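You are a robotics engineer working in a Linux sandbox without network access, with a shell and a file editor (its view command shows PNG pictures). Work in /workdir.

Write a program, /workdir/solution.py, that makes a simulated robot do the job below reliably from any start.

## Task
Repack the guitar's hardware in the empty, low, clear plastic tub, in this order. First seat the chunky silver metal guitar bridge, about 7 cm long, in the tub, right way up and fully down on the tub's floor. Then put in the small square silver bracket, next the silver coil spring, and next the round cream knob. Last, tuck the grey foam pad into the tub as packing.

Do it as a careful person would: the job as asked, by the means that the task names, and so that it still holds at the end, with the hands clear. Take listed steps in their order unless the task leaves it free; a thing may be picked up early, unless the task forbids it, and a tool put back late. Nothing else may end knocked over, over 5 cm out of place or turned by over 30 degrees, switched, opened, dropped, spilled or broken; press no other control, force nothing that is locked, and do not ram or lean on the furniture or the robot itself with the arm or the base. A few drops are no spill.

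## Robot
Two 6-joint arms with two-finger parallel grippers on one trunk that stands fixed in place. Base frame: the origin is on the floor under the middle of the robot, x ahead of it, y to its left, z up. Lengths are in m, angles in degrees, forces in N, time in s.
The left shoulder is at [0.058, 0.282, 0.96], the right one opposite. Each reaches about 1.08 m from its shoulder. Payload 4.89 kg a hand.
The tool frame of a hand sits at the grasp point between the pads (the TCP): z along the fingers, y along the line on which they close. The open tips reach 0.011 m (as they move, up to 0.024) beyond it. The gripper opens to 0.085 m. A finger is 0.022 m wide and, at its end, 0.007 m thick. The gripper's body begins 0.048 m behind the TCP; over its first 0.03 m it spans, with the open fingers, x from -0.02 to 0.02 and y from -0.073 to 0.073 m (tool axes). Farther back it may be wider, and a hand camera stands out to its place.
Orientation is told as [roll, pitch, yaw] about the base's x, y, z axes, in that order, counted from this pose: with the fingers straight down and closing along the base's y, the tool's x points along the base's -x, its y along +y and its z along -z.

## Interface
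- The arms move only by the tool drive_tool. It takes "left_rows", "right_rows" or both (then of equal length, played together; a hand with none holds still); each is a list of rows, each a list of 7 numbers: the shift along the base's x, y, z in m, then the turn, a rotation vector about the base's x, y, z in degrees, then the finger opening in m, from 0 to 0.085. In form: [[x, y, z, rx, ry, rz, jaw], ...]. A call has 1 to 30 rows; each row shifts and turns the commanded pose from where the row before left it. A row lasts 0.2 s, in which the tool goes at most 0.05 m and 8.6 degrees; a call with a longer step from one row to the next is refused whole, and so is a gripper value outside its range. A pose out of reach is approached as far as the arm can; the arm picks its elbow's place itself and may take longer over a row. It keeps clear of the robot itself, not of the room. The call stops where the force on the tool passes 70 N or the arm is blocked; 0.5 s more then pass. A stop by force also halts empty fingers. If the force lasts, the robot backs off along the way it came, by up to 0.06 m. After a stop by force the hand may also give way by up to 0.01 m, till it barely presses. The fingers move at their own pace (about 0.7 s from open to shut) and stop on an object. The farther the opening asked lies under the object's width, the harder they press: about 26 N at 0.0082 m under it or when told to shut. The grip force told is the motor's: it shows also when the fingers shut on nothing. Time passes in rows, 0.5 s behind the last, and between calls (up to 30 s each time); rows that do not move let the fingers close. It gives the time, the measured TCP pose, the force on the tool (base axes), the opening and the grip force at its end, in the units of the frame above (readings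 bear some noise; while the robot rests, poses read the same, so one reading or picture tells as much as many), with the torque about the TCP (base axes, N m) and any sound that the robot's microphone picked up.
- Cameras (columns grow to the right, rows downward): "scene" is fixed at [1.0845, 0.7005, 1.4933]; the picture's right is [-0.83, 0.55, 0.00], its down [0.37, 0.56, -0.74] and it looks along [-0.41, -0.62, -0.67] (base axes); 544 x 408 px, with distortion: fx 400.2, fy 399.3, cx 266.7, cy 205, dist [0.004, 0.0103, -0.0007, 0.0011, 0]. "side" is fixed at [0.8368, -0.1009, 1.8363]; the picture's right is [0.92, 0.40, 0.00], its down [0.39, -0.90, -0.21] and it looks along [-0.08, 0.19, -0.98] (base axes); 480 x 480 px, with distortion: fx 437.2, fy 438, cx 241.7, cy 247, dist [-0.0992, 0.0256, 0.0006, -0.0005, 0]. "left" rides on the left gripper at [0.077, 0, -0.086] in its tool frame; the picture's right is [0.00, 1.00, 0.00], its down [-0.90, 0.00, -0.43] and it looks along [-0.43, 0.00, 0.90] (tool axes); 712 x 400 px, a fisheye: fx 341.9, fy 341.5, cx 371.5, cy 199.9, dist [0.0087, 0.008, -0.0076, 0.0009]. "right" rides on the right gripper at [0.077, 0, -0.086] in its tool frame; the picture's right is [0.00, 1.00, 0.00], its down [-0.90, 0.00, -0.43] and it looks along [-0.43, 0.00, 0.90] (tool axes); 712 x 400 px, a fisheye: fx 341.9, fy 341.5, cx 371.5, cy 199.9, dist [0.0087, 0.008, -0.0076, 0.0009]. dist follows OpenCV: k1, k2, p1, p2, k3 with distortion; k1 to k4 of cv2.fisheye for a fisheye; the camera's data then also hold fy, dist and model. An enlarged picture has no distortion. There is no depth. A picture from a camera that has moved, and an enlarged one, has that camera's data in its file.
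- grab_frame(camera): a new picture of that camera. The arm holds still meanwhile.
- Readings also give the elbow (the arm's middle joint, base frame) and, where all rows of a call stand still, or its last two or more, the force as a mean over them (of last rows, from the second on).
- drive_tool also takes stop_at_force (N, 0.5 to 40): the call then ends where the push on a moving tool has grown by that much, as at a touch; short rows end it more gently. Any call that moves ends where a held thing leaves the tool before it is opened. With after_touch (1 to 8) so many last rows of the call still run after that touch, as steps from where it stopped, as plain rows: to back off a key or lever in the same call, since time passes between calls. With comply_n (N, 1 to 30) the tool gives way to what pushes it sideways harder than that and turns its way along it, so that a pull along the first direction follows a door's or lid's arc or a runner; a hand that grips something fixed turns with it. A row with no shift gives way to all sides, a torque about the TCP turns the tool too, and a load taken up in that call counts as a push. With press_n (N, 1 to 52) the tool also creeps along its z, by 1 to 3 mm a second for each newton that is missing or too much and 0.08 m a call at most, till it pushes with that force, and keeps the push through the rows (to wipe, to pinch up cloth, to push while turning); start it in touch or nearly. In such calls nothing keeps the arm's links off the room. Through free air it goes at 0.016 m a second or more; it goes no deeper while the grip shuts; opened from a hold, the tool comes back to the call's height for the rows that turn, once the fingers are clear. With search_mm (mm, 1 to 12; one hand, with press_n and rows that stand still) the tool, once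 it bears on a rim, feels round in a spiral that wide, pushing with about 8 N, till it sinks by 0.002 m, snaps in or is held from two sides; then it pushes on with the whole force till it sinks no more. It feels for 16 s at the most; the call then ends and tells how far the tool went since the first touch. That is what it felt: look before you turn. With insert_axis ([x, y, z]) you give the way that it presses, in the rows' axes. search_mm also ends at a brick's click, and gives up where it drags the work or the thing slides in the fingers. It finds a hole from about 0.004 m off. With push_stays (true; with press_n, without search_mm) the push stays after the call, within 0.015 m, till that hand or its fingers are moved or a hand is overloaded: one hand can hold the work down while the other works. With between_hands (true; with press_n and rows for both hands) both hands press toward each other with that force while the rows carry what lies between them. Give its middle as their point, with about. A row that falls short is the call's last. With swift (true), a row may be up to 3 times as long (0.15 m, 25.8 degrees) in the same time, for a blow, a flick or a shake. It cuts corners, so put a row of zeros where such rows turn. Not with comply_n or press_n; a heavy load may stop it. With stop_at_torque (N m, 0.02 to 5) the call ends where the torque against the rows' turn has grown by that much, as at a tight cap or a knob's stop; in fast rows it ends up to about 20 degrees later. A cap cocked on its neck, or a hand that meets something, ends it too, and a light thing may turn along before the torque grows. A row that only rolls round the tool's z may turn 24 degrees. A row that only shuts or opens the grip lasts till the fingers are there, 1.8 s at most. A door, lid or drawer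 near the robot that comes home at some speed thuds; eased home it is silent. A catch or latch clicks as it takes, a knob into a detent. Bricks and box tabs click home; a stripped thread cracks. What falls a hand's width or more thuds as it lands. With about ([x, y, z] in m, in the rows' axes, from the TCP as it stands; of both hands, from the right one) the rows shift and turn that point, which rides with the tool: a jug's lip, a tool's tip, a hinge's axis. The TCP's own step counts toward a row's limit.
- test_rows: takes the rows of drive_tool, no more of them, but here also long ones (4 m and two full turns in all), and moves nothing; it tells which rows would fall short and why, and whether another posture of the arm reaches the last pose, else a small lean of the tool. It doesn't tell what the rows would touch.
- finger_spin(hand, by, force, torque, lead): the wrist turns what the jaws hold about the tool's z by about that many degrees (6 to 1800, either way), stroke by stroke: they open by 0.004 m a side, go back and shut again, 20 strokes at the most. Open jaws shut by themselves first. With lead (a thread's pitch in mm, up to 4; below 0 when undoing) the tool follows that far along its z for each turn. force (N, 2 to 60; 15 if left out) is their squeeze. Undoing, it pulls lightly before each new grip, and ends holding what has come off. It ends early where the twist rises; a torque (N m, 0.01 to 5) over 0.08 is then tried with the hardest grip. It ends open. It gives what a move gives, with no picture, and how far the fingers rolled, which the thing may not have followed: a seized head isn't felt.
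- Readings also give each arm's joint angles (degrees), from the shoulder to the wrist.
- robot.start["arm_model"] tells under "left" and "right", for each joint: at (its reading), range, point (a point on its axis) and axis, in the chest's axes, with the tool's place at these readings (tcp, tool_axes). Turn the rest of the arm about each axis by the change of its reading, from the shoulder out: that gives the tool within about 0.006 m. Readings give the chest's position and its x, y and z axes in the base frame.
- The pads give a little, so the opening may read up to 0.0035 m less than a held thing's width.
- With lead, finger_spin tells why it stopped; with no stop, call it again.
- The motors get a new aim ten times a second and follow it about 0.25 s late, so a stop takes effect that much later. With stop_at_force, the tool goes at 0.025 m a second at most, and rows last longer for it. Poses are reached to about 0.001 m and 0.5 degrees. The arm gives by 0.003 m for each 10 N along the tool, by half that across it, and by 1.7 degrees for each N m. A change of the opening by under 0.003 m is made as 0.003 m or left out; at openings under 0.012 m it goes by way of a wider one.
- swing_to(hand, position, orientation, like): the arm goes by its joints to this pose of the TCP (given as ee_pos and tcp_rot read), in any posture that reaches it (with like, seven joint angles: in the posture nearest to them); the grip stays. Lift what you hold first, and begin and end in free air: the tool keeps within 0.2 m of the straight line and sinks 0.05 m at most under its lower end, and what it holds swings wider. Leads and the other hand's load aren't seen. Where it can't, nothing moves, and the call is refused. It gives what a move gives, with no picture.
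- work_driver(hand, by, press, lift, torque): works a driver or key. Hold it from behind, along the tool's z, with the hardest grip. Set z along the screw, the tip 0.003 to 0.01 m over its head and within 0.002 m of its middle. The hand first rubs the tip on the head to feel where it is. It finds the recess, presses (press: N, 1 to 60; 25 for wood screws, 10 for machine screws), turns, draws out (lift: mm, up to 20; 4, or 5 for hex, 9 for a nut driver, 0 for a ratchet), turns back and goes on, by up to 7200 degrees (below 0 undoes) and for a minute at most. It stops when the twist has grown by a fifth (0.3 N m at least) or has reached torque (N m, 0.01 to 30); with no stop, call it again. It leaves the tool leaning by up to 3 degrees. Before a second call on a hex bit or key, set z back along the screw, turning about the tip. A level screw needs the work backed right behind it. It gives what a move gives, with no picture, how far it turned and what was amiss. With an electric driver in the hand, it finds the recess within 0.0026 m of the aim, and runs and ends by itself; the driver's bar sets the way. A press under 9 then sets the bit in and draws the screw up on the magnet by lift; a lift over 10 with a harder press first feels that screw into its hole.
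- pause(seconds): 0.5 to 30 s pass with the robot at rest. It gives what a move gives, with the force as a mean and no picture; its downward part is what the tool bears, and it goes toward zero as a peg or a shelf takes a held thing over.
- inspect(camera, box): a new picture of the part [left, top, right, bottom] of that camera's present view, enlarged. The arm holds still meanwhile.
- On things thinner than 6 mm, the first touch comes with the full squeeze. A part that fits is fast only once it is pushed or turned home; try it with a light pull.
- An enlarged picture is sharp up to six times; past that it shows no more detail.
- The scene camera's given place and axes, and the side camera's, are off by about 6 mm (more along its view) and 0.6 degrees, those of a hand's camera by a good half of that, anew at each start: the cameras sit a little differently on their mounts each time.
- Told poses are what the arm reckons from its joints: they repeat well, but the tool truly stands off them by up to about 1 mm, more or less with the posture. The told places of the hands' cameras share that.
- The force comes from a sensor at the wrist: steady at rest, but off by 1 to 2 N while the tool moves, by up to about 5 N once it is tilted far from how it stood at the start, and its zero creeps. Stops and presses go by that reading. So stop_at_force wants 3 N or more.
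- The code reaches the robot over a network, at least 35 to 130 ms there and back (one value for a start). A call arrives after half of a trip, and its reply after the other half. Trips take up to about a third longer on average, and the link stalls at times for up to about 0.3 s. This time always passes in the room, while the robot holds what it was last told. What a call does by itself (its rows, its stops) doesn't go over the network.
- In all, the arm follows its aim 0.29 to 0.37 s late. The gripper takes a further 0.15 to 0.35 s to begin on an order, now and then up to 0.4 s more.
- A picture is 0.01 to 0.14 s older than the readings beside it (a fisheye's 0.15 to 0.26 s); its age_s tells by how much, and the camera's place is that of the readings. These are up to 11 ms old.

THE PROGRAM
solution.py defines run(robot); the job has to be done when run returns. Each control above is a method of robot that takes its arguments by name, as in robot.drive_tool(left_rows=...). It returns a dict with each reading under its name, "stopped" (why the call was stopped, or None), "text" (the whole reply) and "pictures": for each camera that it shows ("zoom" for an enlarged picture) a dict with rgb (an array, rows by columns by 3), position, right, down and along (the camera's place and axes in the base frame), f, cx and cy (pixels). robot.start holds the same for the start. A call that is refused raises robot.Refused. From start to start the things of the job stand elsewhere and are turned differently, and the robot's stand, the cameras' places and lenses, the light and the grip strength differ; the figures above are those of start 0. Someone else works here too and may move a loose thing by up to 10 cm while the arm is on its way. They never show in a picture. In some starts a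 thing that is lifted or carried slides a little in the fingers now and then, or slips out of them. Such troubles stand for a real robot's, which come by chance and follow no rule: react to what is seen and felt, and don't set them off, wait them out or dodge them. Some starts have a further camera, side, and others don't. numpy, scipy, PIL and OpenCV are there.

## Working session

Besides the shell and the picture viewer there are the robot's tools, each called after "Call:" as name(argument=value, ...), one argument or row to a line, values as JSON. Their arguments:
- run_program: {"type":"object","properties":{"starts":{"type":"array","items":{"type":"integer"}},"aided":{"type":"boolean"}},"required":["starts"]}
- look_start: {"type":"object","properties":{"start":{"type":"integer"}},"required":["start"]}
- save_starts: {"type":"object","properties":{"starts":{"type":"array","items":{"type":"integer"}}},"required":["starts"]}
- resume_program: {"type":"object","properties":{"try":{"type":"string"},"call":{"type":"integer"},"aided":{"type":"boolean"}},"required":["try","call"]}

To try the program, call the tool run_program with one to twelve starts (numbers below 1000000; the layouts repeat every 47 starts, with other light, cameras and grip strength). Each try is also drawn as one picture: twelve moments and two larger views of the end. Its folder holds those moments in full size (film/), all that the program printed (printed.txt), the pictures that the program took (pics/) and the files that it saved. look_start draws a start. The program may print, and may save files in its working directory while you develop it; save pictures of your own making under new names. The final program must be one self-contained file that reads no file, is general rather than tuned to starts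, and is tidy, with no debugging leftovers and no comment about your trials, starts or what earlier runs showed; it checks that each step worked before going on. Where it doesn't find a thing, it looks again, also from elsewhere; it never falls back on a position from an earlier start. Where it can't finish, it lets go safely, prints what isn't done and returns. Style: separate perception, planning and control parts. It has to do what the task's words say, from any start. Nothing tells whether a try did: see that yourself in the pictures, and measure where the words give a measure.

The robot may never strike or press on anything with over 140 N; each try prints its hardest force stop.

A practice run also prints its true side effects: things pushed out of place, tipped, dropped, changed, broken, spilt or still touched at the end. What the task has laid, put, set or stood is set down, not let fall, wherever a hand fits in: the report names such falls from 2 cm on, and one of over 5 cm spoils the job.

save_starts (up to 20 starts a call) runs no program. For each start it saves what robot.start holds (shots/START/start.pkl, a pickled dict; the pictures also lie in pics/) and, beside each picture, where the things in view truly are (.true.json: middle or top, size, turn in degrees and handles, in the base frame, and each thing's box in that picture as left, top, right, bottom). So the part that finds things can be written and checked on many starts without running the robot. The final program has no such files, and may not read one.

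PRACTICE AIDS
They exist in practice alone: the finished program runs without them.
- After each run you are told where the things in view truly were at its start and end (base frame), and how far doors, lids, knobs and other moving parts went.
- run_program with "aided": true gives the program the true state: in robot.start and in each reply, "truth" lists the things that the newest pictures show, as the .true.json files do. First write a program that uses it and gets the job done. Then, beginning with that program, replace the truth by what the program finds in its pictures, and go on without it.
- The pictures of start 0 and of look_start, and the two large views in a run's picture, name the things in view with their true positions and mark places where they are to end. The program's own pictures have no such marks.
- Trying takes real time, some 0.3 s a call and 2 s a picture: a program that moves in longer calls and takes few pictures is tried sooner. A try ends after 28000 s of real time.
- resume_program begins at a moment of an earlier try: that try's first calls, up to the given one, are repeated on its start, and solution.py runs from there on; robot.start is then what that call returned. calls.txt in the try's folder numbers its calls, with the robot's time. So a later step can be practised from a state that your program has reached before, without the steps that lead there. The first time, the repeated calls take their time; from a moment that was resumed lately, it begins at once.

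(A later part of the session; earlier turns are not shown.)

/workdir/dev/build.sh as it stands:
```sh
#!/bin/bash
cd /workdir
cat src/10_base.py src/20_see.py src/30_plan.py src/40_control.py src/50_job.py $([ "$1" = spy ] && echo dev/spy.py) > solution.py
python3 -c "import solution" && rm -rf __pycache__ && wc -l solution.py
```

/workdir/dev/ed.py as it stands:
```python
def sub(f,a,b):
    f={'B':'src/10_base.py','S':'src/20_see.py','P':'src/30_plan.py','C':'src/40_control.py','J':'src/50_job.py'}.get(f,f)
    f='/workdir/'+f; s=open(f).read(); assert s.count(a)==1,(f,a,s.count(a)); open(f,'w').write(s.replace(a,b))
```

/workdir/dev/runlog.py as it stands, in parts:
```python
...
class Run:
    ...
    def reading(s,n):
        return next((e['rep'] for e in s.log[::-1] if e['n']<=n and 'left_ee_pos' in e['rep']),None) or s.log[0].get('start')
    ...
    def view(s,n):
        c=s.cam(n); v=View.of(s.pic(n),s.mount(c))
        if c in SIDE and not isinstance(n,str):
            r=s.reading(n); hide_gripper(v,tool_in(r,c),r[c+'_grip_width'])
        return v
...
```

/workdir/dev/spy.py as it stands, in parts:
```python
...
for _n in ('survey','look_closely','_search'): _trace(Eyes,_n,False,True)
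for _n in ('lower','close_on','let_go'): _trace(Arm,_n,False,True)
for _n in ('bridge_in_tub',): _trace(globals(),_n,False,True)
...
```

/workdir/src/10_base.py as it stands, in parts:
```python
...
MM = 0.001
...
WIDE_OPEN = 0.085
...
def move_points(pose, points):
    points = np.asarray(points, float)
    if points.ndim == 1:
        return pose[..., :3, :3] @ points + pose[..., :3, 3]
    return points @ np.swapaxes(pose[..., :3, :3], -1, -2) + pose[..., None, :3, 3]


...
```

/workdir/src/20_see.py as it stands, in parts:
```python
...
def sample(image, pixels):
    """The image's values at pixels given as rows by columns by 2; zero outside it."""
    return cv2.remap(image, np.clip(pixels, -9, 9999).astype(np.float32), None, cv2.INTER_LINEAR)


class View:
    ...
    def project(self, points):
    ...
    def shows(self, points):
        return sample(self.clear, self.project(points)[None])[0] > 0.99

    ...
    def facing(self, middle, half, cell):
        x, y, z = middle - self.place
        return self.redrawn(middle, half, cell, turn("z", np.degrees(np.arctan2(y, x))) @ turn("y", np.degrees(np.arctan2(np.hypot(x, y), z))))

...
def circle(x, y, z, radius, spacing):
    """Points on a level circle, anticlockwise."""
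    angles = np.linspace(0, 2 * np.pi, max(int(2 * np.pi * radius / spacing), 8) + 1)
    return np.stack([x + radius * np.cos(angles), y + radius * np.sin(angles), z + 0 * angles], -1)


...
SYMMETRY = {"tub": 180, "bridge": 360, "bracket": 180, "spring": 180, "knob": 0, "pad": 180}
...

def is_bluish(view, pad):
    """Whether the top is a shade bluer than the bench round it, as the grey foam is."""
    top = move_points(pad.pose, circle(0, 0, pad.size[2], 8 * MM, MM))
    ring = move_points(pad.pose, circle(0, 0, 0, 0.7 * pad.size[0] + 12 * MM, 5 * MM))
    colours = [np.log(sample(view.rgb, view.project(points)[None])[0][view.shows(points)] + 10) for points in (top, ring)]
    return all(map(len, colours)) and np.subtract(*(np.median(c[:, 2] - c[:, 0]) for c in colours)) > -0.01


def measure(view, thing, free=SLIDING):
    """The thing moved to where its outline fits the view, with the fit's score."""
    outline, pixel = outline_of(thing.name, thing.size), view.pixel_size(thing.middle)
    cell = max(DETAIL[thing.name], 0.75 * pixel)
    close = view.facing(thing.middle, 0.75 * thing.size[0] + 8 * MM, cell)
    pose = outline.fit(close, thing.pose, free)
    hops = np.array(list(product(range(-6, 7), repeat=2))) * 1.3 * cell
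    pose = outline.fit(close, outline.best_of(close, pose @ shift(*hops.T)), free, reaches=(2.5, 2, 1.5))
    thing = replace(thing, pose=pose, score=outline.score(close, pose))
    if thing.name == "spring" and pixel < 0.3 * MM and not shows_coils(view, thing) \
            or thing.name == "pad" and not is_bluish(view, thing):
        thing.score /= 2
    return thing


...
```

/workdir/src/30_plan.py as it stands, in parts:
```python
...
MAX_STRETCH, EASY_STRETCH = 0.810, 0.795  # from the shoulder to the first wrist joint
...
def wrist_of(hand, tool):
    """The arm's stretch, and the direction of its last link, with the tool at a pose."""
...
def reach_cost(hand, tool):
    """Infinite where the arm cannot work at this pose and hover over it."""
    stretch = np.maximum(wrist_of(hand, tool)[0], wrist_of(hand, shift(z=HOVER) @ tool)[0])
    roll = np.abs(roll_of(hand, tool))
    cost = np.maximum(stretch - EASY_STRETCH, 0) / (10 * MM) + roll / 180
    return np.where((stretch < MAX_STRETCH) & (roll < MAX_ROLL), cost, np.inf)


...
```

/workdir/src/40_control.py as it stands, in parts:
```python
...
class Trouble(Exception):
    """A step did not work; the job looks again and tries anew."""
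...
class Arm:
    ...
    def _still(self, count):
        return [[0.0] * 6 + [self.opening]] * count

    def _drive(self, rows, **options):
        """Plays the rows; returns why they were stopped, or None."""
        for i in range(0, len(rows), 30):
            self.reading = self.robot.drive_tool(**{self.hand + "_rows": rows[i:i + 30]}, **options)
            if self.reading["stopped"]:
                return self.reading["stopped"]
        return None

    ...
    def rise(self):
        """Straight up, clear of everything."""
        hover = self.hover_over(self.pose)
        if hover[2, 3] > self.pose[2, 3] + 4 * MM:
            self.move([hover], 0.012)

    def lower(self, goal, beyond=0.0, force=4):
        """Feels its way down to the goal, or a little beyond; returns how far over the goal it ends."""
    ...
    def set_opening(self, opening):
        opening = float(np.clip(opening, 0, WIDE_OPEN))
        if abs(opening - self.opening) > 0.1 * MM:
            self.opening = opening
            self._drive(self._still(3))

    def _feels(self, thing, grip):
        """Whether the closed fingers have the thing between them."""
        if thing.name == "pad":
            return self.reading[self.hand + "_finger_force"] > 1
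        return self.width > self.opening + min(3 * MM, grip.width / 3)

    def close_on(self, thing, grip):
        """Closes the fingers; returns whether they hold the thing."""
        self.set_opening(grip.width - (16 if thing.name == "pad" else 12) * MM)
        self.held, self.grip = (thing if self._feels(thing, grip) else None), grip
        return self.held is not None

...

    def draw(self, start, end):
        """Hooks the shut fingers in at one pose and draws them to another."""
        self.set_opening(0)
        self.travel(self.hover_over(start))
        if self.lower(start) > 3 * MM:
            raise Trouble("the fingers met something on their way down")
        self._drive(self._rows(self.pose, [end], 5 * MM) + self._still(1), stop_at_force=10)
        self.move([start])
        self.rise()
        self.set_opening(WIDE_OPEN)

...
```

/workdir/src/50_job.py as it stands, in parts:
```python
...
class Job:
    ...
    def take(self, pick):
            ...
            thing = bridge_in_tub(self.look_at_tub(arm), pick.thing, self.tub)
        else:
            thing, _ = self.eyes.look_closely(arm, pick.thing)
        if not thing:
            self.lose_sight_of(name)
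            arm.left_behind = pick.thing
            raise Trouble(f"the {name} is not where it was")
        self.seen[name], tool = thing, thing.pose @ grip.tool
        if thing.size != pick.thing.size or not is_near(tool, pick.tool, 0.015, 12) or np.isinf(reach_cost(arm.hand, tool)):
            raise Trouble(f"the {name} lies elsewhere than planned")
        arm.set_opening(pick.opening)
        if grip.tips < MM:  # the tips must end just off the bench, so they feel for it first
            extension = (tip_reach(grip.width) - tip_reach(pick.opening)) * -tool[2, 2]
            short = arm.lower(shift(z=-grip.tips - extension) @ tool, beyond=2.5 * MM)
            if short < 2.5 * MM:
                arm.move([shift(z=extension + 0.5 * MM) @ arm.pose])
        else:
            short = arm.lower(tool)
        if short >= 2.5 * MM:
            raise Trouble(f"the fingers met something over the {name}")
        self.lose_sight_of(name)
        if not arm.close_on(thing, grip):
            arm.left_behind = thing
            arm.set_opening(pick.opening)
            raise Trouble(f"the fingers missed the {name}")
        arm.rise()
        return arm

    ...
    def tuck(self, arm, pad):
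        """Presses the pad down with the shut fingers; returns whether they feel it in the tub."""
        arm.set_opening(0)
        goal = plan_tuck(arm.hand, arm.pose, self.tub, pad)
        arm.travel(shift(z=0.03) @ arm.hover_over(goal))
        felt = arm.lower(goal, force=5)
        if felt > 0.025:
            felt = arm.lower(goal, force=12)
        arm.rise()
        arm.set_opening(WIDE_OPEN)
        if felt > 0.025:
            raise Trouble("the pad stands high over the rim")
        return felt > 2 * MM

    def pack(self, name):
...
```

```bash
cd /workdir/dev && grep -E 'look_closely -> \(tub|^take|^set_down|_search -> tub' ../runs/011_start27/trace.txt | cut -c1-90 | sed -n '1,12p'; python3 - <<'EOF'
from ed import sub
s=open('/workdir/src/20_see.py').read()
a=s.index('def is_bluish'); b=s.index('def measure(')
s=s[:a]+'''def is_blue_grey(view, pad):
    """Whether the top is just a shade bluer than the bench round it, as the foam is."""
    top = move_points(pad.pose, circle(0, 0, pad.size[2], 8 * MM, MM))
    ring = move_points(pad.pose, circle(0, 0, 0, 0.7 * pad.size[0] + 12 * MM, 5 * MM))
    colours = [np.log(sample(view.rgb, view.project(points)[None])[0][view.shows(points)] + 10) for points in (top, ring)]
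    if not all(map(len, colours)):
        return False
    red, green, blue = np.subtract(*(np.median(colour - colour.mean(1, keepdims=True), 0) for colour in colours))
    return -0.01 < blue - red < 0.18 and abs(green) < 0.035


'''+s[b:]
open('/workdir/src/20_see.py','w').write(s)
sub('S','not is_bluish(view','not is_blue_grey(view')
sub('S','''    close = view.facing(''','''    free = free if SYMMETRY[thing.name] else free[free[:, 5] == 0]
    close = view.facing(''')
sub('C','''            return self.reading[self.hand + "_finger_force"] > 1''','''            return self.reading[self.hand + "_finger_force"] > 0.7''')
sub('C','''grip.width - (16 if thing.name == "pad" else 12) * MM)''','''0.58 * grip.width if thing.name == "pad" else grip.width - 12 * MM)''')
sub('C','''    def draw(self''','''    def press(self, goal, force):
        """Lowers onto something soft; returns how far over the goal it ends, and how hard it then pushes."""
        self._drive(self._still(2))
        before = self.reading[self.hand + "_contact_force"][2]
        short = self.lower(goal, force=force)
        self._drive(self._still(2))
        return short, self.reading[self.hand + "_contact_force"][2] - before

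    def draw(self''')
sub('J','''        felt = arm.lower(goal, force=5)
        if felt > 0.025:
            felt = arm.lower(goal, force=12)
        arm.rise()
        arm.set_opening(WIDE_OPEN)
        if felt > 0.025:
            raise Trouble("the pad stands high over the rim")
        return felt > 2 * MM
''','''        short, push = arm.press(goal, 6)
        arm.rise()
        arm.set_opening(WIDE_OPEN)
        if short > 0.018:
            raise Trouble("the pad stands high over the rim")
        return push > 1.2
''')
sub('J','''np.isinf(reach_cost(arm.hand, tool)):''','''\\
                wrist_of(arm.hand, tool)[0] > MAX_STRETCH + 4 * MM:''')
sub('J','''        if not arm.close_on(thing, grip):
            arm.left_behind = thing
''','''        if not arm.close_on(thing, grip) or name != "pad" and abs(arm.width - grip.width + MM) > 3.5 * MM:
            arm.held, arm.left_behind = None, thing
''')
EOF
sed -i "s/for _n in ('lower','close_on','let_go')/for _n in ('lower','close_on','let_go','press')/" spy.py; ./build.sh spy
```

```text
  _search -> tub[903.2  -8.9 800. ] y35 t0.0 s0.89 [err [ 1.2 -2.9  0. ] yaw 0.4 @1]
take(Pick(right bridge[ 978.2 -140.6  800. ] y102 t0.0 s0.98 [err [-3.8 -3.6 -0.2] yaw -0.
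take(Pick(right bridge[ 970.4 -137.1  800. ] y85 t0.0 s0.96 [err [ 0.4 -0.1 -0.2] yaw 0.3 
take(Pick(right bridge[ 963.7 -116.8  800. ] y79 t0.0 s0.97 [err [ 0.7  0.2 -0.2] yaw -0.5
  look_closely -> (tub[852.4  36.9 800. ] y39 t0.0 s0.70 [err [ 0.4 -0.1  0. ] yaw 0.1 @38
  look_closely -> (tub[852.1  36.5 800. ] y39 t0.0 s0.84 [err [ 0.1 -0.5  0. ] yaw 0.0 @40
set_down(right, Drop(at [852.  37. 803.] y39 fall2 c4), 0.0050)
  look_closely -> (tub[852.1  36.8 800. ] y39 t0.0 s0.88 [err [ 0.1 -0.2  0. ] yaw -0.0 @4
take(Pick(left bracket[770.    1.9 800. ] y-4 t0.0 s0.97 [err [-3.  -3.1 -0.1] yaw 0.2 @47
  look_closely -> (tub[851.6  37.  800. ] y40 t0.0 s0.90 [err [-0.4  0.   0. ] yaw -0.5 @5
set_down(left, Drop(at [874.  51. 816.] y39 fall7 c3), 0.0050)
  look_closely -> (tub[851.6  37.4 800. ] y40 t0.0 s0.94 [err [-0.4  0.4  0. ] yaw -0.5 @6
1479 solution.py
```

Call:
run_program(
  starts=[51,53,57,59,60,62,63,64,65,66,67,68],
  aided=true,
)

```text
start 51: the program ran to its end; ended at 242 s after 117 calls; force stops 0; side effects: none; picture: runs/012_start51/film.png
truly, at the start (base frame, m): guitar bridge middle [0.914, -0.287, 0.811], turned -19.0 degrees; clear hardware tub top [0.905, -0.166, 0.803], turned -132.0 degrees; jack bracket middle [0.827, -0.393, 0.802], turned 172.0 degrees; clear hardware tub middle [0.905, -0.166, 0.824], turned -136.0 degrees; tremolo spring middle [0.947, -0.053, 0.804], turned -66.0 degrees; control knob middle [0.989, 0.01, 0.806], turned 155.0 degrees; grey foam cleaning pad middle [0.839, -0.02, 0.814]
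truly, at the end (base frame, m): guitar bridge middle [0.905, -0.166, 0.815], turned 43.0 degrees; clear hardware tub top [0.905, -0.166, 0.803], turned -132.0 degrees; jack bracket middle [0.886, -0.187, 0.818], turned -136.0 degrees; clear hardware tub middle [0.905, -0.166, 0.824], turned -136.0 degrees; tremolo spring middle [0.893, -0.154, 0.808], turned -134.0 degrees; control knob middle [0.886, -0.188, 0.826], turned -171.0 degrees; grey foam cleaning pad middle [0.919, -0.161, 0.832]; nine volt battery middle [0.865, -0.484, 0.808], turned -90.0 degrees
truly, parts that move: ink pad lid turns from 0 (shut) to 115 (open) degrees: -0 at the start, -0 to -0 on the way, -0 at the end; control plate volume knob turns from 0 (shut) to 300 (open) degrees: 0 at the start, 0 to 0 on the way, 0 at the end; control plate tone knob turns from 0 (shut) to 300 (open) degrees: 0 at the start, 0 to 0 on the way, 0 at the end; third tuning peg turns from 0 (shut) to 360 (open) degrees: 0 at the start, 0 to 0 on the way, 0 at the end; second tuning peg turns from 0 (shut) to 360 (open) degrees: 0 at the start, 0 to 0 on the way, 0 at the end; sixth tuning peg turns from 0 (shut) to 360 (open) degrees: -0 at the start, -0 to -0 on the way, -0 at the end; first tuning peg turns from 0 (shut) to 360 (open) degrees: 0 at the start, 0 to 0 on the way, 0 at the end
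bracket: the bracket slipped out | All five things are in the tub. real 592 sim 242

start 53: the program ran to its end; ended at 244 s after 140 calls; force stops 0; side effects: none; picture: runs/012_start53/film.png
truly, at the start (base frame, m): guitar bridge middle [0.764, 0.007, 0.811], turned 96.0 degrees; clear hardware tub top [0.978, 0.107, 0.803], turned 108.0 degrees; jack bracket middle [0.835, -0.018, 0.802], turned -147.0 degrees; clear hardware tub middle [0.978, 0.107, 0.824], turned 104.0 degrees; tremolo spring middle [0.827, 0.265, 0.804], turned 66.0 degrees; control knob middle [0.801, 0.083, 0.806], turned 82.0 degrees; grey foam cleaning pad middle [0.87, 0.451, 0.814]
truly, at the end (base frame, m): guitar bridge middle [1.001, 0.112, 0.815], turned 117.0 degrees; clear hardware tub top [1.003, 0.112, 0.803], turned 109.0 degrees; jack bracket middle [0.951, 0.168, 0.802], turned 95.0 degrees; clear hardware tub middle [1.003, 0.112, 0.824], turned 105.0 degrees; tremolo spring middle [0.827, 0.265, 0.804], turned 66.0 degrees; control knob middle [0.801, 0.083, 0.806], turned 82.0 degrees; grey foam cleaning pad middle [0.87, 0.451, 0.814]
truly, parts that move: third tuning peg turns from 0 (shut) to 360 (open) degrees: 0 at the start, 0 to 0 on the way, 0 at the end; third string post turns from 0 (shut) to 360 (open) degrees: 0 at the start, 0 to 0 on the way, 0 at the end; second tuning peg turns from 0 (shut) to 360 (open) degrees: 0 at the start, 0 to 0 on the way, 0 at the end; sixth string post turns from 0 (shut) to 360 (open) degrees: -0 at the start, -0 to -0 on the way, -0 at the end; second string post turns from 0 (shut) to 360 (open) degrees: 0 at the start, 0 to 0 on the way, 0 at the end; sixth tuning peg turns from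 0 (shut) to 360 (open) degrees: -0 at the start, -0 to -0 on the way, -0 at the end; first tuning peg turns from 0 (shut) to 360 (open) degrees: 0 at the start, 0 to 0 on the way, 0 at the end; first string post turns from 0 (shut) to 360 (open) degrees: 0 at the start, 0 to 0 on the way, 0 at the end
bracket: the bracket slipped out | bracket: the bracket slipped out | bracket: the fingers met something over the bracket | bracket: the fingers met something over the bracket | bracket: the fingers met something over the bracket | bracket: the fingers met something over the bracket | bracket: the fingers met something over the bracket | bracket: the fingers met something over the bracket | bracket: the fingers met something over the bracket | bracket: the fingers met something over the bracket | bracket: the fingers met something over the bracket | bracket: the fingers met something over the bracket | bracket: the fingers met something over the bracket | Stopped, as the bracket did not go in after many tries. Not packed: br real 538 sim 244

start 57: the program ran to its end; ended at 234 s after 110 calls; force stops 0; side effects: none; picture: runs/012_start57/film.png
truly, at the start (base frame, m): guitar bridge middle [0.805, -0.238, 0.811], turned 138.0 degrees; clear hardware tub top [0.786, -0.11, 0.803], turned -17.0 degrees; jack bracket middle [0.7, -0.336, 0.802], turned 75.0 degrees; clear hardware tub middle [0.786, -0.11, 0.824], turned -21.0 degrees; tremolo spring middle [0.807, 0.059, 0.804], turned -91.0 degrees; control knob middle [0.828, 0.104, 0.806], turned 178.0 degrees; grey foam cleaning pad middle [0.836, 0.196, 0.814]
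truly, at the end (base frame, m): guitar bridge middle [0.784, -0.113, 0.815], turned 163.0 degrees; clear hardware tub top [0.786, -0.11, 0.803], turned -17.0 degrees; jack bracket middle [0.76, -0.098, 0.818], turned -18.0 degrees; clear hardware tub middle [0.786, -0.11, 0.824], turned -21.0 degrees; tremolo spring middle [0.795, -0.088, 0.808], turned -30.0 degrees; control knob middle [0.757, -0.099, 0.826], turned 171.0 degrees; grey foam cleaning pad middle [0.8, -0.11, 0.832]; nine volt battery middle [0.875, -0.352, 0.808], turned -90.0 degrees
truly, parts that move: third tuning peg turns from 0 (shut) to 360 (open) degrees: 0 at the start, 0 to 0 on the way, 0 at the end; second tuning peg turns from 0 (shut) to 360 (open) degrees: 0 at the start, 0 to 0 on the way, 0 at the end; ink pad lid turns from 0 (shut) to 115 (open) degrees: -0 at the start, -0 to -0 on the way, -0 at the end; third string post turns from 0 (shut) to 360 (open) degrees: 0 at the start, 0 to 0 on the way, 0 at the end; second string post turns from 0 (shut) to 360 (open) degrees: 0 at the start, 0 to 0 on the way, 0 at the end; first tuning peg turns from 0 (shut) to 360 (open) degrees: 0 at the start, 0 to 0 on the way, 0 at the end; sixth string post turns from 0 (shut) to 360 (open) degrees: -0 at the start, -0 to -0 on the way, -0 at the end; fifth string post turns from 0 (shut) to 360 (open) degrees: -0 at the start, -0 to -0 on the way, -0 at the end
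All five things are in the tub. real 557 sim 234

start 59: the program ran to its end; ended at 225 s after 107 calls; force stops 0; side effects: none; picture: runs/012_start59/film.png
truly, at the start (base frame, m): guitar bridge middle [0.75, -0.314, 0.811], turned -75.0 degrees; clear hardware tub top [0.887, -0.249, 0.803], turned 107.0 degrees; jack bracket middle [0.99, -0.173, 0.802], turned 42.0 degrees; clear hardware tub middle [0.887, -0.249, 0.824], turned 103.0 degrees; tremolo spring middle [0.934, 0.122, 0.804], turned 23.0 degrees; control knob middle [0.757, 0.06, 0.806], turned 0.0 degrees; grey foam cleaning pad middle [0.79, 0.157, 0.814]
truly, at the end (base frame, m): guitar bridge middle [0.891, -0.247, 0.815], turned -77.0 degrees; clear hardware tub top [0.887, -0.249, 0.803], turned 107.0 degrees; jack bracket middle [0.876, -0.222, 0.818], turned -75.0 degrees; clear hardware tub middle [0.887, -0.249, 0.824], turned 103.0 degrees; tremolo spring middle [0.884, -0.256, 0.821], turned -77.0 degrees; control knob middle [0.879, -0.22, 0.826], turned -110.0 degrees; grey foam cleaning pad middle [0.886, -0.263, 0.839]; nine volt battery middle [0.865, -0.441, 0.808], turned -90.0 degrees
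truly, parts that move: ink pad lid turns from 0 (shut) to 115 (open) degrees: -0 at the start, -0 to -0 on the way, -0 at the end; control plate tone knob turns from 0 (shut) to 300 (open) degrees: 0 at the start, 0 to 0 on the way, 0 at the end; third tuning peg turns from 0 (shut) to 360 (open) degrees: 0 at the start, 0 to 0 on the way, 0 at the end; second tuning peg turns from 0 (shut) to 360 (open) degrees: 0 at the start, 0 to 0 on the way, 0 at the end; first tuning peg turns from 0 (shut) to 360 (open) degrees: 0 at the start, 0 to 0 on the way, 0 at the end; control plate volume knob turns from 0 (shut) to 300 (open) degrees: 0 at the start, 0 to 0 on the way, 0 at the end
All five things are in the tub. real 619 sim 225

start 60: the program ran to its end; ended at 220 s after 109 calls; force stops 0; side effects: none; picture: runs/012_start60/film.png
truly, at the start (base frame, m): guitar bridge middle [0.804, -0.023, 0.811], turned -106.0 degrees; clear hardware tub top [0.879, 0.102, 0.803], turned 151.0 degrees; jack bracket middle [0.793, 0.179, 0.802], turned 172.0 degrees; clear hardware tub middle [0.879, 0.102, 0.824], turned 147.0 degrees; tremolo spring middle [0.999, 0.275, 0.804], turned 72.0 degrees; control knob middle [0.934, 0.271, 0.806], turned 39.0 degrees; grey foam cleaning pad middle [0.999, 0.413, 0.814]
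truly, at the end (base frame, m): guitar bridge middle [0.881, 0.105, 0.815], turned -36.0 degrees; clear hardware tub top [0.879, 0.102, 0.803], turned 151.0 degrees; jack bracket middle [0.854, 0.117, 0.818], turned 144.0 degrees; clear hardware tub middle [0.879, 0.102, 0.824], turned 147.0 degrees; tremolo spring middle [0.866, 0.079, 0.808], turned 146.0 degrees; control knob middle [0.853, 0.121, 0.825], turned 3.0 degrees; grey foam cleaning pad middle [0.888, 0.092, 0.832]
truly, parts that move: third tuning peg turns from 0 (shut) to 360 (open) degrees: 0 at the start, 0 to 0 on the way, 0 at the end; second tuning peg turns from 0 (shut) to 360 (open) degrees: 0 at the start, 0 to 0 on the way, 0 at the end; first tuning peg turns from 0 (shut) to 360 (open) degrees: 0 at the start, 0 to 0 on the way, 0 at the end; first string post turns from 0 (shut) to 360 (open) degrees: 0 at the start, 0 to 0 on the way, 0 at the end; fourth string post turns from 0 (shut) to 360 (open) degrees: -0 at the start, -0 to -0 on the way, -0 at the end; second string post turns from 0 (shut) to 360 (open) degrees: 0 at the start, 0 to 0 on the way, 0 at the end; fifth string post turns from 0 (shut) to 360 (open) degrees: -0 at the start, -0 to -0 on the way, -0 at the end
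All five things are in the tub. real 568 sim 220

start 62: the program ran to its end; ended at 247 s after 118 calls; force stops 0; side effects: none; picture: runs/012_start62/film.png
truly, at the start (base frame, m): guitar bridge middle [0.982, -0.419, 0.811], turned -111.0 degrees; clear hardware tub top [0.809, -0.239, 0.803], turned 170.0 degrees; jack bracket middle [0.911, -0.384, 0.802], turned -92.0 degrees; clear hardware tub middle [0.809, -0.239, 0.824], turned 166.0 degrees; tremolo spring middle [0.965, -0.295, 0.804], turned 19.0 degrees; control knob middle [0.953, 0.011, 0.806], turned 32.0 degrees; grey foam cleaning pad middle [0.907, 0.124, 0.814]
truly, at the end (base frame, m): guitar bridge middle [0.808, -0.24, 0.815], turned 168.0 degrees; clear hardware tub top [0.808, -0.239, 0.803], turned 170.0 degrees; jack bracket middle [0.781, -0.231, 0.818], turned -14.0 degrees; clear hardware tub middle [0.808, -0.239, 0.824], turned 166.0 degrees; tremolo spring middle [0.814, -0.223, 0.808], turned -12.0 degrees; control knob middle [0.777, -0.229, 0.825], turned 4.0 degrees; grey foam cleaning pad middle [0.823, -0.236, 0.832]; nine volt battery middle [0.865, -0.517, 0.808], turned -90.0 degrees
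truly, parts that move: ink pad lid turns from 0 (shut) to 115 (open) degrees: -0 at the start, -0 to -0 on the way, -0 at the end; control plate volume knob turns from 0 (shut) to 300 (open) degrees: 0 at the start, 0 to 0 on the way, 0 at the end; third tuning peg turns from 0 (shut) to 360 (open) degrees: 0 at the start, 0 to 0 on the way, 0 at the end; second tuning peg turns from 0 (shut) to 360 (open) degrees: 0 at the start, 0 to 0 on the way, 0 at the end; sixth string post turns from 0 (shut) to 360 (open) degrees: -0 at the start, -0 to -0 on the way, -0 at the end; first tuning peg turns from 0 (shut) to 360 (open) degrees: 0 at the start, 0 to 0 on the way, 0 at the end; sixth tuning peg turns from 0 (shut) to 360 (open) degrees: -0 at the start, -0 to -0 on the way, -0 at the end; third string post turns from 0 (shut) to 360 (open) degrees: 0 at the start, 0 to 0 on the way, 0 at the end
bridge: the fingers missed the bridge | All five things are in the tub. real 655 sim 247

start 63: the program ran to its end; ended at 301 s after 159 calls; force stops 0; side effects: none; picture: runs/012_start63/film.png
truly, at the start (base frame, m): guitar bridge middle [0.81, -0.039, 0.811], turned 178.0 degrees; clear hardware tub top [0.907, 0.075, 0.803], turned -169.0 degrees; jack bracket middle [0.699, 0.123, 0.802], turned 46.0 degrees; clear hardware tub middle [0.907, 0.075, 0.824], turned -173.0 degrees; tremolo spring middle [0.916, 0.346, 0.804], turned -14.0 degrees; control knob middle [0.697, 0.17, 0.806], turned -49.0 degrees; grey foam cleaning pad middle [0.744, 0.514, 0.814]
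truly, at the end (base frame, m): guitar bridge middle [0.907, 0.075, 0.815], turned -172.0 degrees; clear hardware tub top [0.907, 0.075, 0.803], turned -169.0 degrees; jack bracket middle [0.868, 0.084, 0.815], turned 87.0 degrees; clear hardware tub middle [0.907, 0.075, 0.824], turned -173.0 degrees; tremolo spring middle [0.905, 0.098, 0.808], turned -173.0 degrees; control knob middle [0.878, 0.075, 0.823], turned -29.0 degrees; grey foam cleaning pad middle [0.92, 0.082, 0.832]; nine volt battery middle [0.815, -0.215, 0.808], turned -90.0 degrees
truly, parts that move: third tuning peg turns from 0 (shut) to 360 (open) degrees: 0 at the start, 0 to 0 on the way, 0 at the end; second tuning peg turns from 0 (shut) to 360 (open) degrees: 0 at the start, 0 to 0 on the way, 0 at the end; first tuning peg turns from 0 (shut) to 360 (open) degrees: 0 at the start, 0 to 0 on the way, 0 at the end; sixth tuning peg turns from 0 (shut) to 360 (open) degrees: -0 at the start, -0 to -0 on the way, -0 at the end; second string post turns from 0 (shut) to 360 (open) degrees: 0 at the start, 0 to 0 on the way, 0 at the end; fifth string post turns from 0 (shut) to 360 (open) degrees: -0 at the start, -0 to -0 on the way, -0 at the end; fourth string post turns from 0 (shut) to 360 (open) degrees: -0 at the start, -0 to -0 on the way, -0 at the end; first string post turns from 0 (shut) to 360 (open) degrees: 0 at the start, 0 to 0 on the way, 0 at the end
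bracket: the fingers missed the bracket | bracket: the bracket slipped out | bracket: the bracket slipped out | All five things are in the tub. real 751 sim 301

start 64: the program ran to its end; ended at 240 s after 112 calls; force stops 0; side effects: none; picture: runs/012_start64/film.png
truly, at the start (base frame, m): guitar bridge middle [0.836, -0.212, 0.811], turned -151.0 degrees; clear hardware tub top [0.998, -0.084, 0.803], turned 47.0 degrees; jack bracket middle [0.879, -0.281, 0.802], turned -66.0 degrees; clear hardware tub middle [0.998, -0.084, 0.824], turned 43.0 degrees; tremolo spring middle [0.89, -0.094, 0.804], turned -72.0 degrees; control knob middle [0.77, -0.067, 0.806], turned -156.0 degrees; grey foam cleaning pad middle [0.822, -0.003, 0.814]
truly, at the end (base frame, m): guitar bridge middle [0.999, -0.09, 0.815], turned -130.0 degrees; clear hardware tub top [0.998, -0.085, 0.803], turned 48.0 degrees; jack bracket middle [0.976, -0.105, 0.818], turned 48.0 degrees; clear hardware tub middle [0.998, -0.085, 0.824], turned 44.0 degrees; tremolo spring middle [0.997, -0.109, 0.821], turned 50.0 degrees; control knob middle [0.973, -0.106, 0.826], turned -127.0 degrees; grey foam cleaning pad middle [1.0, -0.071, 0.832]
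truly, parts that move: third tuning peg turns from 0 (shut) to 360 (open) degrees: 0 at the start, 0 to 0 on the way, 0 at the end; third string post turns from 0 (shut) to 360 (open) degrees: 0 at the start, 0 to 0 on the way, 0 at the end; ink pad lid turns from 0 (shut) to 115 (open) degrees: -0 at the start, -0 to -0 on the way, -0 at the end; control plate tone knob turns from 0 (shut) to 300 (open) degrees: 0 at the start, 0 to 0 on the way, 0 at the end; second tuning peg turns from 0 (shut) to 360 (open) degrees: 0 at the start, 0 to 0 on the way, 0 at the end; first tuning peg turns from 0 (shut) to 360 (open) degrees: 0 at the start, 0 to 0 on the way, 0 at the end
bridge: the fingers met something over the bridge | bridge: the bridge lies elsewhere than planned | All five things are in the tub. real 564 sim 240

start 65: the program ran to its end; ended at 247 s after 125 calls; force stops 0; side effects: none; picture: runs/012_start65/film.png
truly, at the start (base frame, m): guitar bridge middle [0.983, 0.031, 0.811], turned -62.0 degrees; clear hardware tub top [0.917, 0.168, 0.803], turned -59.0 degrees; jack bracket middle [0.748, 0.139, 0.802], turned 4.0 degrees; clear hardware tub middle [0.917, 0.168, 0.824], turned -63.0 degrees; tremolo spring middle [0.78, 0.016, 0.804], turned -111.0 degrees; control knob middle [0.822, -0.026, 0.806], turned -126.0 degrees; grey foam cleaning pad middle [0.823, 0.405, 0.814]
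truly, at the end (base frame, m): guitar bridge middle [0.92, 0.17, 0.815], turned -68.0 degrees; clear hardware tub top [0.917, 0.168, 0.803], turned -59.0 degrees; jack bracket middle [0.907, 0.195, 0.818], turned -67.0 degrees; clear hardware tub middle [0.917, 0.168, 0.824], turned -63.0 degrees; tremolo spring middle [0.898, 0.156, 0.808], turned -63.0 degrees; control knob middle [0.904, 0.197, 0.825], turned -173.0 degrees; grey foam cleaning pad middle [0.919, 0.155, 0.832]
truly, parts that move: third tuning peg turns from 0 (shut) to 360 (open) degrees: 0 at the start, 0 to 0 on the way, 0 at the end; second tuning peg turns from 0 (shut) to 360 (open) degrees: 0 at the start, 0 to 0 on the way, 0 at the end; sixth tuning peg turns from 0 (shut) to 360 (open) degrees: -0 at the start, -0 to -0 on the way, -0 at the end; first tuning peg turns from 0 (shut) to 360 (open) degrees: 0 at the start, 0 to 0 on the way, 0 at the end; fifth tuning peg turns from 0 (shut) to 360 (open) degrees: -0 at the start, -0 to -0 on the way, -0 at the end; fourth tuning peg turns from 0 (shut) to 360 (open) degrees: -0 at the start, -0 to -0 on the way, -0 at the end; third string post turns from 0 (shut) to 360 (open) degrees: 0 at the start, 0 to 0 on the way, 0 at the end; second string post turns from 0 (shut) to 360 (open) degrees: 0 at the start, 0 to 0 on the way, 0 at the end
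knob: the fingers missed the knob | All five things are in the tub. real 591 sim 247

start 66: the program ran to its end; ended at 220 s after 108 calls; force stops 0; side effects: none; picture: runs/012_start66/film.png
truly, at the start (base frame, m): guitar bridge middle [0.738, -0.187, 0.811], turned 9.0 degrees; clear hardware tub top [0.902, -0.065, 0.803], turned 177.0 degrees; jack bracket middle [0.877, -0.19, 0.802], turned 96.0 degrees; clear hardware tub middle [0.902, -0.065, 0.824], turned 173.0 degrees; tremolo spring middle [0.786, 0.009, 0.804], turned -121.0 degrees; control knob middle [0.737, -0.004, 0.806], turned -17.0 degrees; grey foam cleaning pad middle [0.787, 0.094, 0.814]; nine volt battery middle [0.917, -0.302, 0.808], turned -90.0 degrees
truly, at the end (base frame, m): guitar bridge middle [0.902, -0.062, 0.815], turned -4.0 degrees; clear hardware tub top [0.902, -0.065, 0.803], turned 177.0 degrees; jack bracket middle [0.93, -0.068, 0.818], turned -6.0 degrees; clear hardware tub middle [0.902, -0.065, 0.824], turned 173.0 degrees; tremolo spring middle [0.896, -0.087, 0.808], turned -7.0 degrees; control knob middle [0.933, -0.071, 0.825], turned -43.0 degrees; grey foam cleaning pad middle [0.888, -0.068, 0.832]
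truly, parts that move: third tuning peg turns from 0 (shut) to 360 (open) degrees: 0 at the start, 0 to 0 on the way, 0 at the end; control plate tone knob turns from 0 (shut) to 300 (open) degrees: 0 at the start, 0 to 0 on the way, 0 at the end; control plate volume knob turns from 0 (shut) to 300 (open) degrees: 0 at the start, 0 to 0 on the way, 0 at the end; third string post turns from 0 (shut) to 360 (open) degrees: 0 at the start, 0 to 0 on the way, 0 at the end; second tuning peg turns from 0 (shut) to 360 (open) degrees: 0 at the start, 0 to 0 on the way, 0 at the end; second string post turns from 0 (shut) to 360 (open) degrees: 0 at the start, 0 to 0 on the way, 0 at the end; first tuning peg turns from 0 (shut) to 360 (open) degrees: 0 at the start, 0 to 0 on the way, 0 at the end; sixth string post turns from 0 (shut) to 360 (open) degrees: -0 at the start, -0 to -0 on the way, -0 at the end
All five things are in the tub. real 553 sim 220

start 67: the program ran to its end; ended at 230 s after 106 calls; force stops 0; side effects: none; picture: runs/012_start67/film.png
truly, at the start (base frame, m): guitar bridge middle [0.914, -0.151, 0.811], turned -54.0 degrees; clear hardware tub top [0.843, 0.039, 0.803], turned -71.0 degrees; jack bracket middle [0.972, 0.072, 0.802], turned 109.0 degrees; clear hardware tub middle [0.843, 0.039, 0.824], turned -75.0 degrees; tremolo spring middle [0.915, 0.24, 0.804], turned -72.0 degrees; control knob middle [0.74, 0.325, 0.806], turned 174.0 degrees; grey foam cleaning pad middle [0.933, 0.462, 0.814]
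truly, at the end (base frame, m): guitar bridge middle [0.841, 0.038, 0.815], turned 107.0 degrees; clear hardware tub top [0.843, 0.039, 0.803], turned -71.0 degrees; jack bracket middle [0.842, 0.069, 0.818], turned 106.0 degrees; clear hardware tub middle [0.843, 0.039, 0.824], turned -75.0 degrees; tremolo spring middle [0.869, 0.046, 0.808], turned -69.0 degrees; control knob middle [0.825, 0.069, 0.828], turned 69.0 degrees; grey foam cleaning pad middle [0.852, 0.028, 0.832]
truly, parts that move: control plate tone knob turns from 0 (shut) to 300 (open) degrees: 0 at the start, 0 to 0 on the way, 0 at the end; control plate volume knob turns from 0 (shut) to 300 (open) degrees: 0 at the start, 0 to 0 on the way, 0 at the end; third tuning peg turns from 0 (shut) to 360 (open) degrees: 0 at the start, 0 to 0 on the way, 0 at the end; second tuning peg turns from 0 (shut) to 360 (open) degrees: 0 at the start, 0 to 0 on the way, 0 at the end; first tuning peg turns from 0 (shut) to 360 (open) degrees: 0 at the start, 0 to 0 on the way, 0 at the end; sixth tuning peg turns from 0 (shut) to 360 (open) degrees: -0 at the start, -0 to -0 on the way, -0 at the end; fifth tuning peg turns from 0 (shut) to 360 (open) degrees: -0 at the start, -0 to -0 on the way, -0 at the end; fourth tuning peg turns from 0 (shut) to 360 (open) degrees: -0 at the start, -0 to -0 on the way, -0 at the end
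All five things are in the tub. real 547 sim 230

start 68: the program ran to its end; ended at 236 s after 110 calls; force stops 0; side effects: none; picture: runs/012_start68/film.png
truly, at the start (base frame, m): guitar bridge middle [0.838, -0.074, 0.811], turned 176.0 degrees; clear hardware tub top [0.85, 0.047, 0.803], turned 115.0 degrees; jack bracket middle [0.84, -0.172, 0.802], turned -141.0 degrees; clear hardware tub middle [0.85, 0.047, 0.824], turned 111.0 degrees; tremolo spring middle [1.002, -0.002, 0.804], turned -76.0 degrees; control knob middle [0.896, 0.37, 0.806], turned 90.0 degrees; grey foam cleaning pad middle [0.806, 0.454, 0.814]
truly, at the end (base frame, m): guitar bridge middle [0.85, 0.048, 0.815], turned 112.0 degrees; clear hardware tub top [0.85, 0.047, 0.803], turned 115.0 degrees; jack bracket middle [0.847, 0.057, 0.819], turned -158.0 degrees; clear hardware tub middle [0.85, 0.047, 0.824], turned 111.0 degrees; tremolo spring middle [0.834, 0.041, 0.808], turned -68.0 degrees; control knob middle [0.842, 0.077, 0.823], turned 22.0 degrees; grey foam cleaning pad middle [0.863, 0.036, 0.834]
truly, parts that move: third tuning peg turns from 0 (shut) to 360 (open) degrees: 0 at the start, 0 to 0 on the way, 0 at the end; second tuning peg turns from 0 (shut) to 360 (open) degrees: 0 at the start, 0 to 0 on the way, 0 at the end; first tuning peg turns from 0 (shut) to 360 (open) degrees: 0 at the start, 0 to 0 on the way, 0 at the end; sixth tuning peg turns from 0 (shut) to 360 (open) degrees: -0 at the start, -0 to -0 on the way, -0 at the end; third string post turns from 0 (shut) to 360 (open) degrees: 0 at the start, 0 to 0 on the way, 0 at the end; second string post turns from 0 (shut) to 360 (open) degrees: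 0 at the start, 0 to 0 on the way, 0 at the end; fourth tuning peg turns from 0 (shut) to 360 (open) degrees: -0 at the start, -0 to -0 on the way, -0 at the end; fifth tuning peg turns from 0 (shut) to 360 (open) degrees: -0 at the start, -0 to -0 on the way, -0 at the end
All five things are in the tub. real 633 sim 236
```

```bash
cd /workdir/runs && sed -n '/^pack(bracket)/,$p' 012_start53/trace.txt | sed 's/stopped in row/STOP/; s/^  *//; s/(left hand): //; s/(right hand): //' | cut -c1-135 | grep -v -E 'inspect|j85' | sed -n '8,78p'
```

```text
#30 t72 l 4r d[0 0 1] j35 -> [833.7 -18.1 826.8] w35.5 g0.1 f[1.1, 2.6, 1.6]  
#31 t74 l 3r d[0 0 0] j9 -> [833.7 -18.1 826.8] w20.7 g37.6 f[1.2, 2.6, 1.9]  
close_on -> True
#32 t76 l 8r d[ 0  0 56] j9 -> [833.7 -18.  883.7] w20.7 g37.1 f[-0.2, 2.5, 0.7]  
put_in(left, Drop(at [966. 130. 816.] y-63 fall0 c3))
#33 t79 l 22r d[132 150   0] j9 -> [917.   76.6 885.2] w9.2 g0.2 f[0.3, 0.3, 0.3] STOP 12 the held thing left the tool; the commanded p
#34 t80 l 2r d[0 0 0] j9 -> [917.   76.6 885.2] w9.2 g0.0 f[0.3, -0.6, 0.9]  
bracket: the bracket slipped out
#35 t82 l 4r d[0 0 8] j9 -> [917.   76.5 893.2] w9.2 g0.1 f[0.2, 0.5, -0.4]  
account_for(left)
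look_closely -> (tub[975.5 107.4 800. ] y-75 t0.0 s0.90 [err [-1.5  0.4  0. ] yaw 0.6 @37], .)
look_closely -> (bracket[920.3  53.7 800. ] y-14 t0.0 s0.76 [err [ 0.3  0.7 -0.1] yaw -0.3 @38], .)
pack(bracket)
make_room(bracket[920.3  53.7 800. ] y-14 t0.0 s0.76 [err [ 0.3  0.7 -0.1] yaw -0.3 @38])
look_closely -> (tub[976.3 107.3 800. ] y-75 t0.0 s0.93 [err [-0.7  0.3  0. ] yaw 0.5 @40], .)
#41 t91 l 3r d[0 0 0] j0 -> [975.1 107.7 884.5] w0.0 g29.1 f[0.9, -0.1, 0.6]  
#42 t93 l 6r d[1 0 8] j0 -> [976.  106.5 892.8] w0.0 g29.8 f[0.1, 1.2, 0.9]  
#43 t96 l 11r d[  0   1 -35] j0 F4 -> [976.6 108.  858.8] w0.0 g29.2 f[0.9, 0.4, 1.4]  
lower -> 0.0006
#44 t99 l 11r d[46 11 -1] j0 F10 -> [1022.7  118.8  857.7] w0.0 g29.0 f[-0.3, 0.4, 1.2]  
#45 t101 l 5r d[-46 -12   1] j0 -> [975.5 107.  858.7] w0.0 g28.8 f[1.0, 0.1, 1.1]  
#46 t103 l 6r d[ 0  0 34] j0 -> [975.8 107.1 892.7] w0.0 g28.9 f[1.2, 0.6, -0.9]  
look_closely -> (tub[1001.7  113.3  800. ] y-75 t0.0 s0.92 [err [-1.3  0.3  0. ] yaw -0.2 @48], .)
pack(bracket)
take(Pick(left bracket[920.3  53.7 800. ] y-14 t0.0 s0.76 [err [ 0.3  0.7 -0.1] yaw -0.3 @48] w21 lean25 c4))
look_closely -> (bracket[920.1  53.1 800. ] y-14 t0.0 s0.74 [err [ 0.1  0.1 -0.1] yaw -0.3 @50], .)
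#51 t111 l 3r d[0 0 0] j35 -> [918.3  53.9 880.1] w35.2 g0.1 f[1.3, 1.2, 1.4]  
#52 t115 l 17r d[  0   0 -57] j35 F4 -> [918.3  53.3 825.9] w35.2 g0.3 f[0.3, 0.0, 4.0]  
lower -> 0.0002
#53 t117 l 4r d[0 0 1] j35 -> [918.3  53.4 826. ] w35.2 g0.1 f[1.1, 0.1, 1.9]  
#54 t119 l 3r d[0 0 0] j9 -> [918.3  53.6 827.1] w20.4 g36.4 f[1.0, 0.3, 4.2]  
close_on -> True
#55 t121 l 8r d[ 0  0 56] j9 -> [918.2  53.5 881.3] w20.1 g36.9 f[0.9, 0.5, 0.9]  
put_in(left, Drop(at [992. 136. 816.] y-48 fall6 c4))
#56 t123 l 11r d[72 84  2] j9 -> [978.7 124.4 883.7] w8.3 g0.1 f[1.3, -0.7, 1.3] STOP 7 the held thing left the tool; the commanded pos
#57 t124 l 2r d[0 0 0] j9 -> [978.6 124.3 883.7] w8.3 g0.1 f[1.5, -0.3, 1.0]  
bracket: the bracket slipped out
#58 t126 l 4r d[0 0 9] j9 -> [978.6 124.3 892.9] w8.3 g0.1 f[0.9, 0.0, 0.0]  
account_for(left)
look_closely -> (tub[1001.4  113.8  800. ] y-75 t0.0 s0.92 [err [-1.6  0.8  0. ] yaw -0.0 @60], .)
#62 t128 grab_frame {'camera': 'left'}
look_closely -> (bracket[949.8 168.3 800. ] y-84 t0.0 s0.92 [err [-1.2  0.3 -0.1] yaw 0.6 @63], .)
pack(bracket)
make_room(bracket[949.8 168.3 800. ] y-84 t0.0 s0.92 [err [-1.2  0.3 -0.1] yaw 0.6 @63])
relay(left)
#64 t128 grab_frame {'camera': 'side'}
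take(Pick(left bracket[949.8 168.3 800. ] y-84 t0.0 s0.92 [err [-1.2  0.3 -0.1] yaw 0.6 @64] w24 lean10 c45))
look_closely -> (bracket[950.  168.8 800. ] y-85 t0.0 s0.92 [err [-1.   0.8 -0.1] yaw 0.4 @66], .)
#67 t136 l 3r d[0 0 0] j38 -> [950.9 167.9 879.7] w38.1 g0.0 f[0.5, 0.7, 0.4]  
#68 t137 l 18r d[  0   1 -58] j38 F4 -> [950.9 168.2 872. ] w38.1 g0.1 f[0.3, 1.0, 2.4] STOP 4 the force on the tool changed by as much
lower -> 0.0475
bracket: the fingers met something over the bracket
#69 t139 l 5r d[ 0  0 19] j38 -> [950.6 168.  890.1] w38.1 g0.1 f[0.9, 0.8, -0.2]  
pack(bracket)
make_room(bracket[950.  168.8 800. ] y-85 t0.0 s0.92 [err [-1.   0.8 -0.1] yaw 0.4 @69])
relay(left)
#70 t139 grab_frame {'camera': 'side'}
take(Pick(left bracket[950.  168.8 800. ] y-85 t0.0 s0.92 [err [-1.   0.8 -0.1] yaw 0.4 @70] w24 lean10 c45))
look_closely -> (bracket[949.8 168.9 800. ] y-85 t0.0 s0.92 [err [-1.2  0.9 -0.1] yaw 0.4 @73], .)
#74 t146 l 3r d[0 0 0] j38 -> [950.7 169.1 879.7] w38.4 g0.2 f[1.0, 1.2, 0.5]  
#75 t147 l 18r d[  0   0 -58] j38 F4 -> [950.7 169.  871.9] w38.4 g0.0 f[1.3, 0.4, 1.9] STOP 4 the force on the tool changed by as much
lower -> 0.0474
bracket: the fingers met something over the bracket
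#76 t148 l 5r d[ 0  0 19] j38 -> [950.8 169.1 889.9] w38.4 g0.1 f[0.9, 0.2, 0.0]  
pack(bracket)
make_room(bracket[949.8 168.9 800. ] y-85 t0.0 s0.92 [err [-1.2  0.9 -0.1] yaw 0.4 @76])
relay(left)
#77 t148 grab_frame {'camera': 'side'}
take(Pick(left bracket[949.8 168.9 800. ] y-85 t0.0 s0.92 [err [-1.2  0.9 -0.1] yaw 0.4 @77] w24 lean10 c45))
look_closely -> (bracket[949.8 168.7 800. ] y-84 t0.0 s0.92 [err [-1.2  0.7 -0.1] yaw 0.5 @80], .)
#81 t156 l 3r d[0 0 0] j38 -> [949.8 169.2 879.2] w38.4 g0.0 f[1.1, 1.5, 0.7]  
```

```bash
cd /workdir/runs && for s in 51 63; do echo == $s; grep -B3 -A8 'slipped out' 012_start$s/trace.txt | sed 's/stopped in row/STOP/; s/^  *//; s/(left hand): //; s/(right hand): //' | cut -c1-135 | grep -v -E 'inspect|j85|^pack|^account| 2r '; done; echo; for s in 51 57 59 60 62 63 64 65 66 67 68; do grep 'press ->' 012_start$s/trace.txt; done | tr -d '\n'
```

```text
== 51
close_on -> True
#32 t79 r 8r d[ 0  0 57] j9 -> [ 826.3 -393.3  872.1] w9.1 g0.1 f[-0.9, 0.5, -0.2] STOP 5 the held thing left the tool; the commanded p
bracket: the bracket slipped out
#34 t82 r 5r d[ 0  0 18] j9 -> [ 826.  -393.1  890.6] w9.1 g0.1 f[-0.2, -0.7, -0.2]  
look_closely -> (bracket[ 826.5 -393.5  800. ] y-6 t0.0 s0.96 [err [-0.5 -0.5 -0.1] yaw -0.1 @36], .)
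take(Pick(right bracket[ 826.5 -393.5  800. ] y-6 t0.0 s0.96 [err [-0.5 -0.5 -0.1] yaw -0.1 @36] w21 lean0 c0))
== 63
close_on -> True
#43 t90 l 8r d[ 0  0 55] j9 -> [730.5  63.9 847.7] w9.6 g0.1 f[0.4, -0.3, 0.6] STOP 3 the held thing left the tool; the commanded pose 
bracket: the bracket slipped out
#45 t94 l 7r d[ 0  0 44] j9 -> [730.   63.9 891.6] w9.6 g0.0 f[0.5, -0.9, -0.5]  
look_closely -> (bracket[735.3  59.6 800. ] y38 t0.0 s0.95 [err [ 0.3 -0.4 -0.1] yaw -0.3 @47], .)
take(Pick(left bracket[735.3  59.6 800. ] y38 t0.0 s0.95 [err [ 0.3 -0.4 -0.1] yaw -0.3 @47] w21 lean5 c1))
--
put_in(left, Drop(at [879.  78. 816.] y7 fall0 c2))
#55 t113 l 11r d[144  18  -1] j9 -> [879.8  77.5 881.1] w8.9 g0.1 f[-0.4, -0.2, 0.4] STOP 10 the held thing left the tool; the commande
bracket: the bracket slipped out
#57 t116 l 4r d[ 0  0 10] j9 -> [880.   77.6 891.3] w8.9 g0.0 f[0.0, -0.1, 0.5]  
look_closely -> (tub[905.9  73.1 800. ] y7 t0.0 s0.93 [err [-1.1 -1.9  0. ] yaw -0.3 @59], .)
#61 t118 grab_frame {'camera': 'left'}

  press -> (0.0023, 5.6000)  press -> (0.0032, 4.3000)  press -> (0.0064, 4.4000)  press -> (0.0023, 4.0000)  press -> (0.0031, 3.9000)  press -> (0.0028, 4.4000)  press -> (0.0011, 4.0000)  press -> (0.0020, 5.4000)  press -> (0.0024, 4.8000)  press -> (0.0021, 5.6000)  press -> (0.0033, 5.5000)
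```

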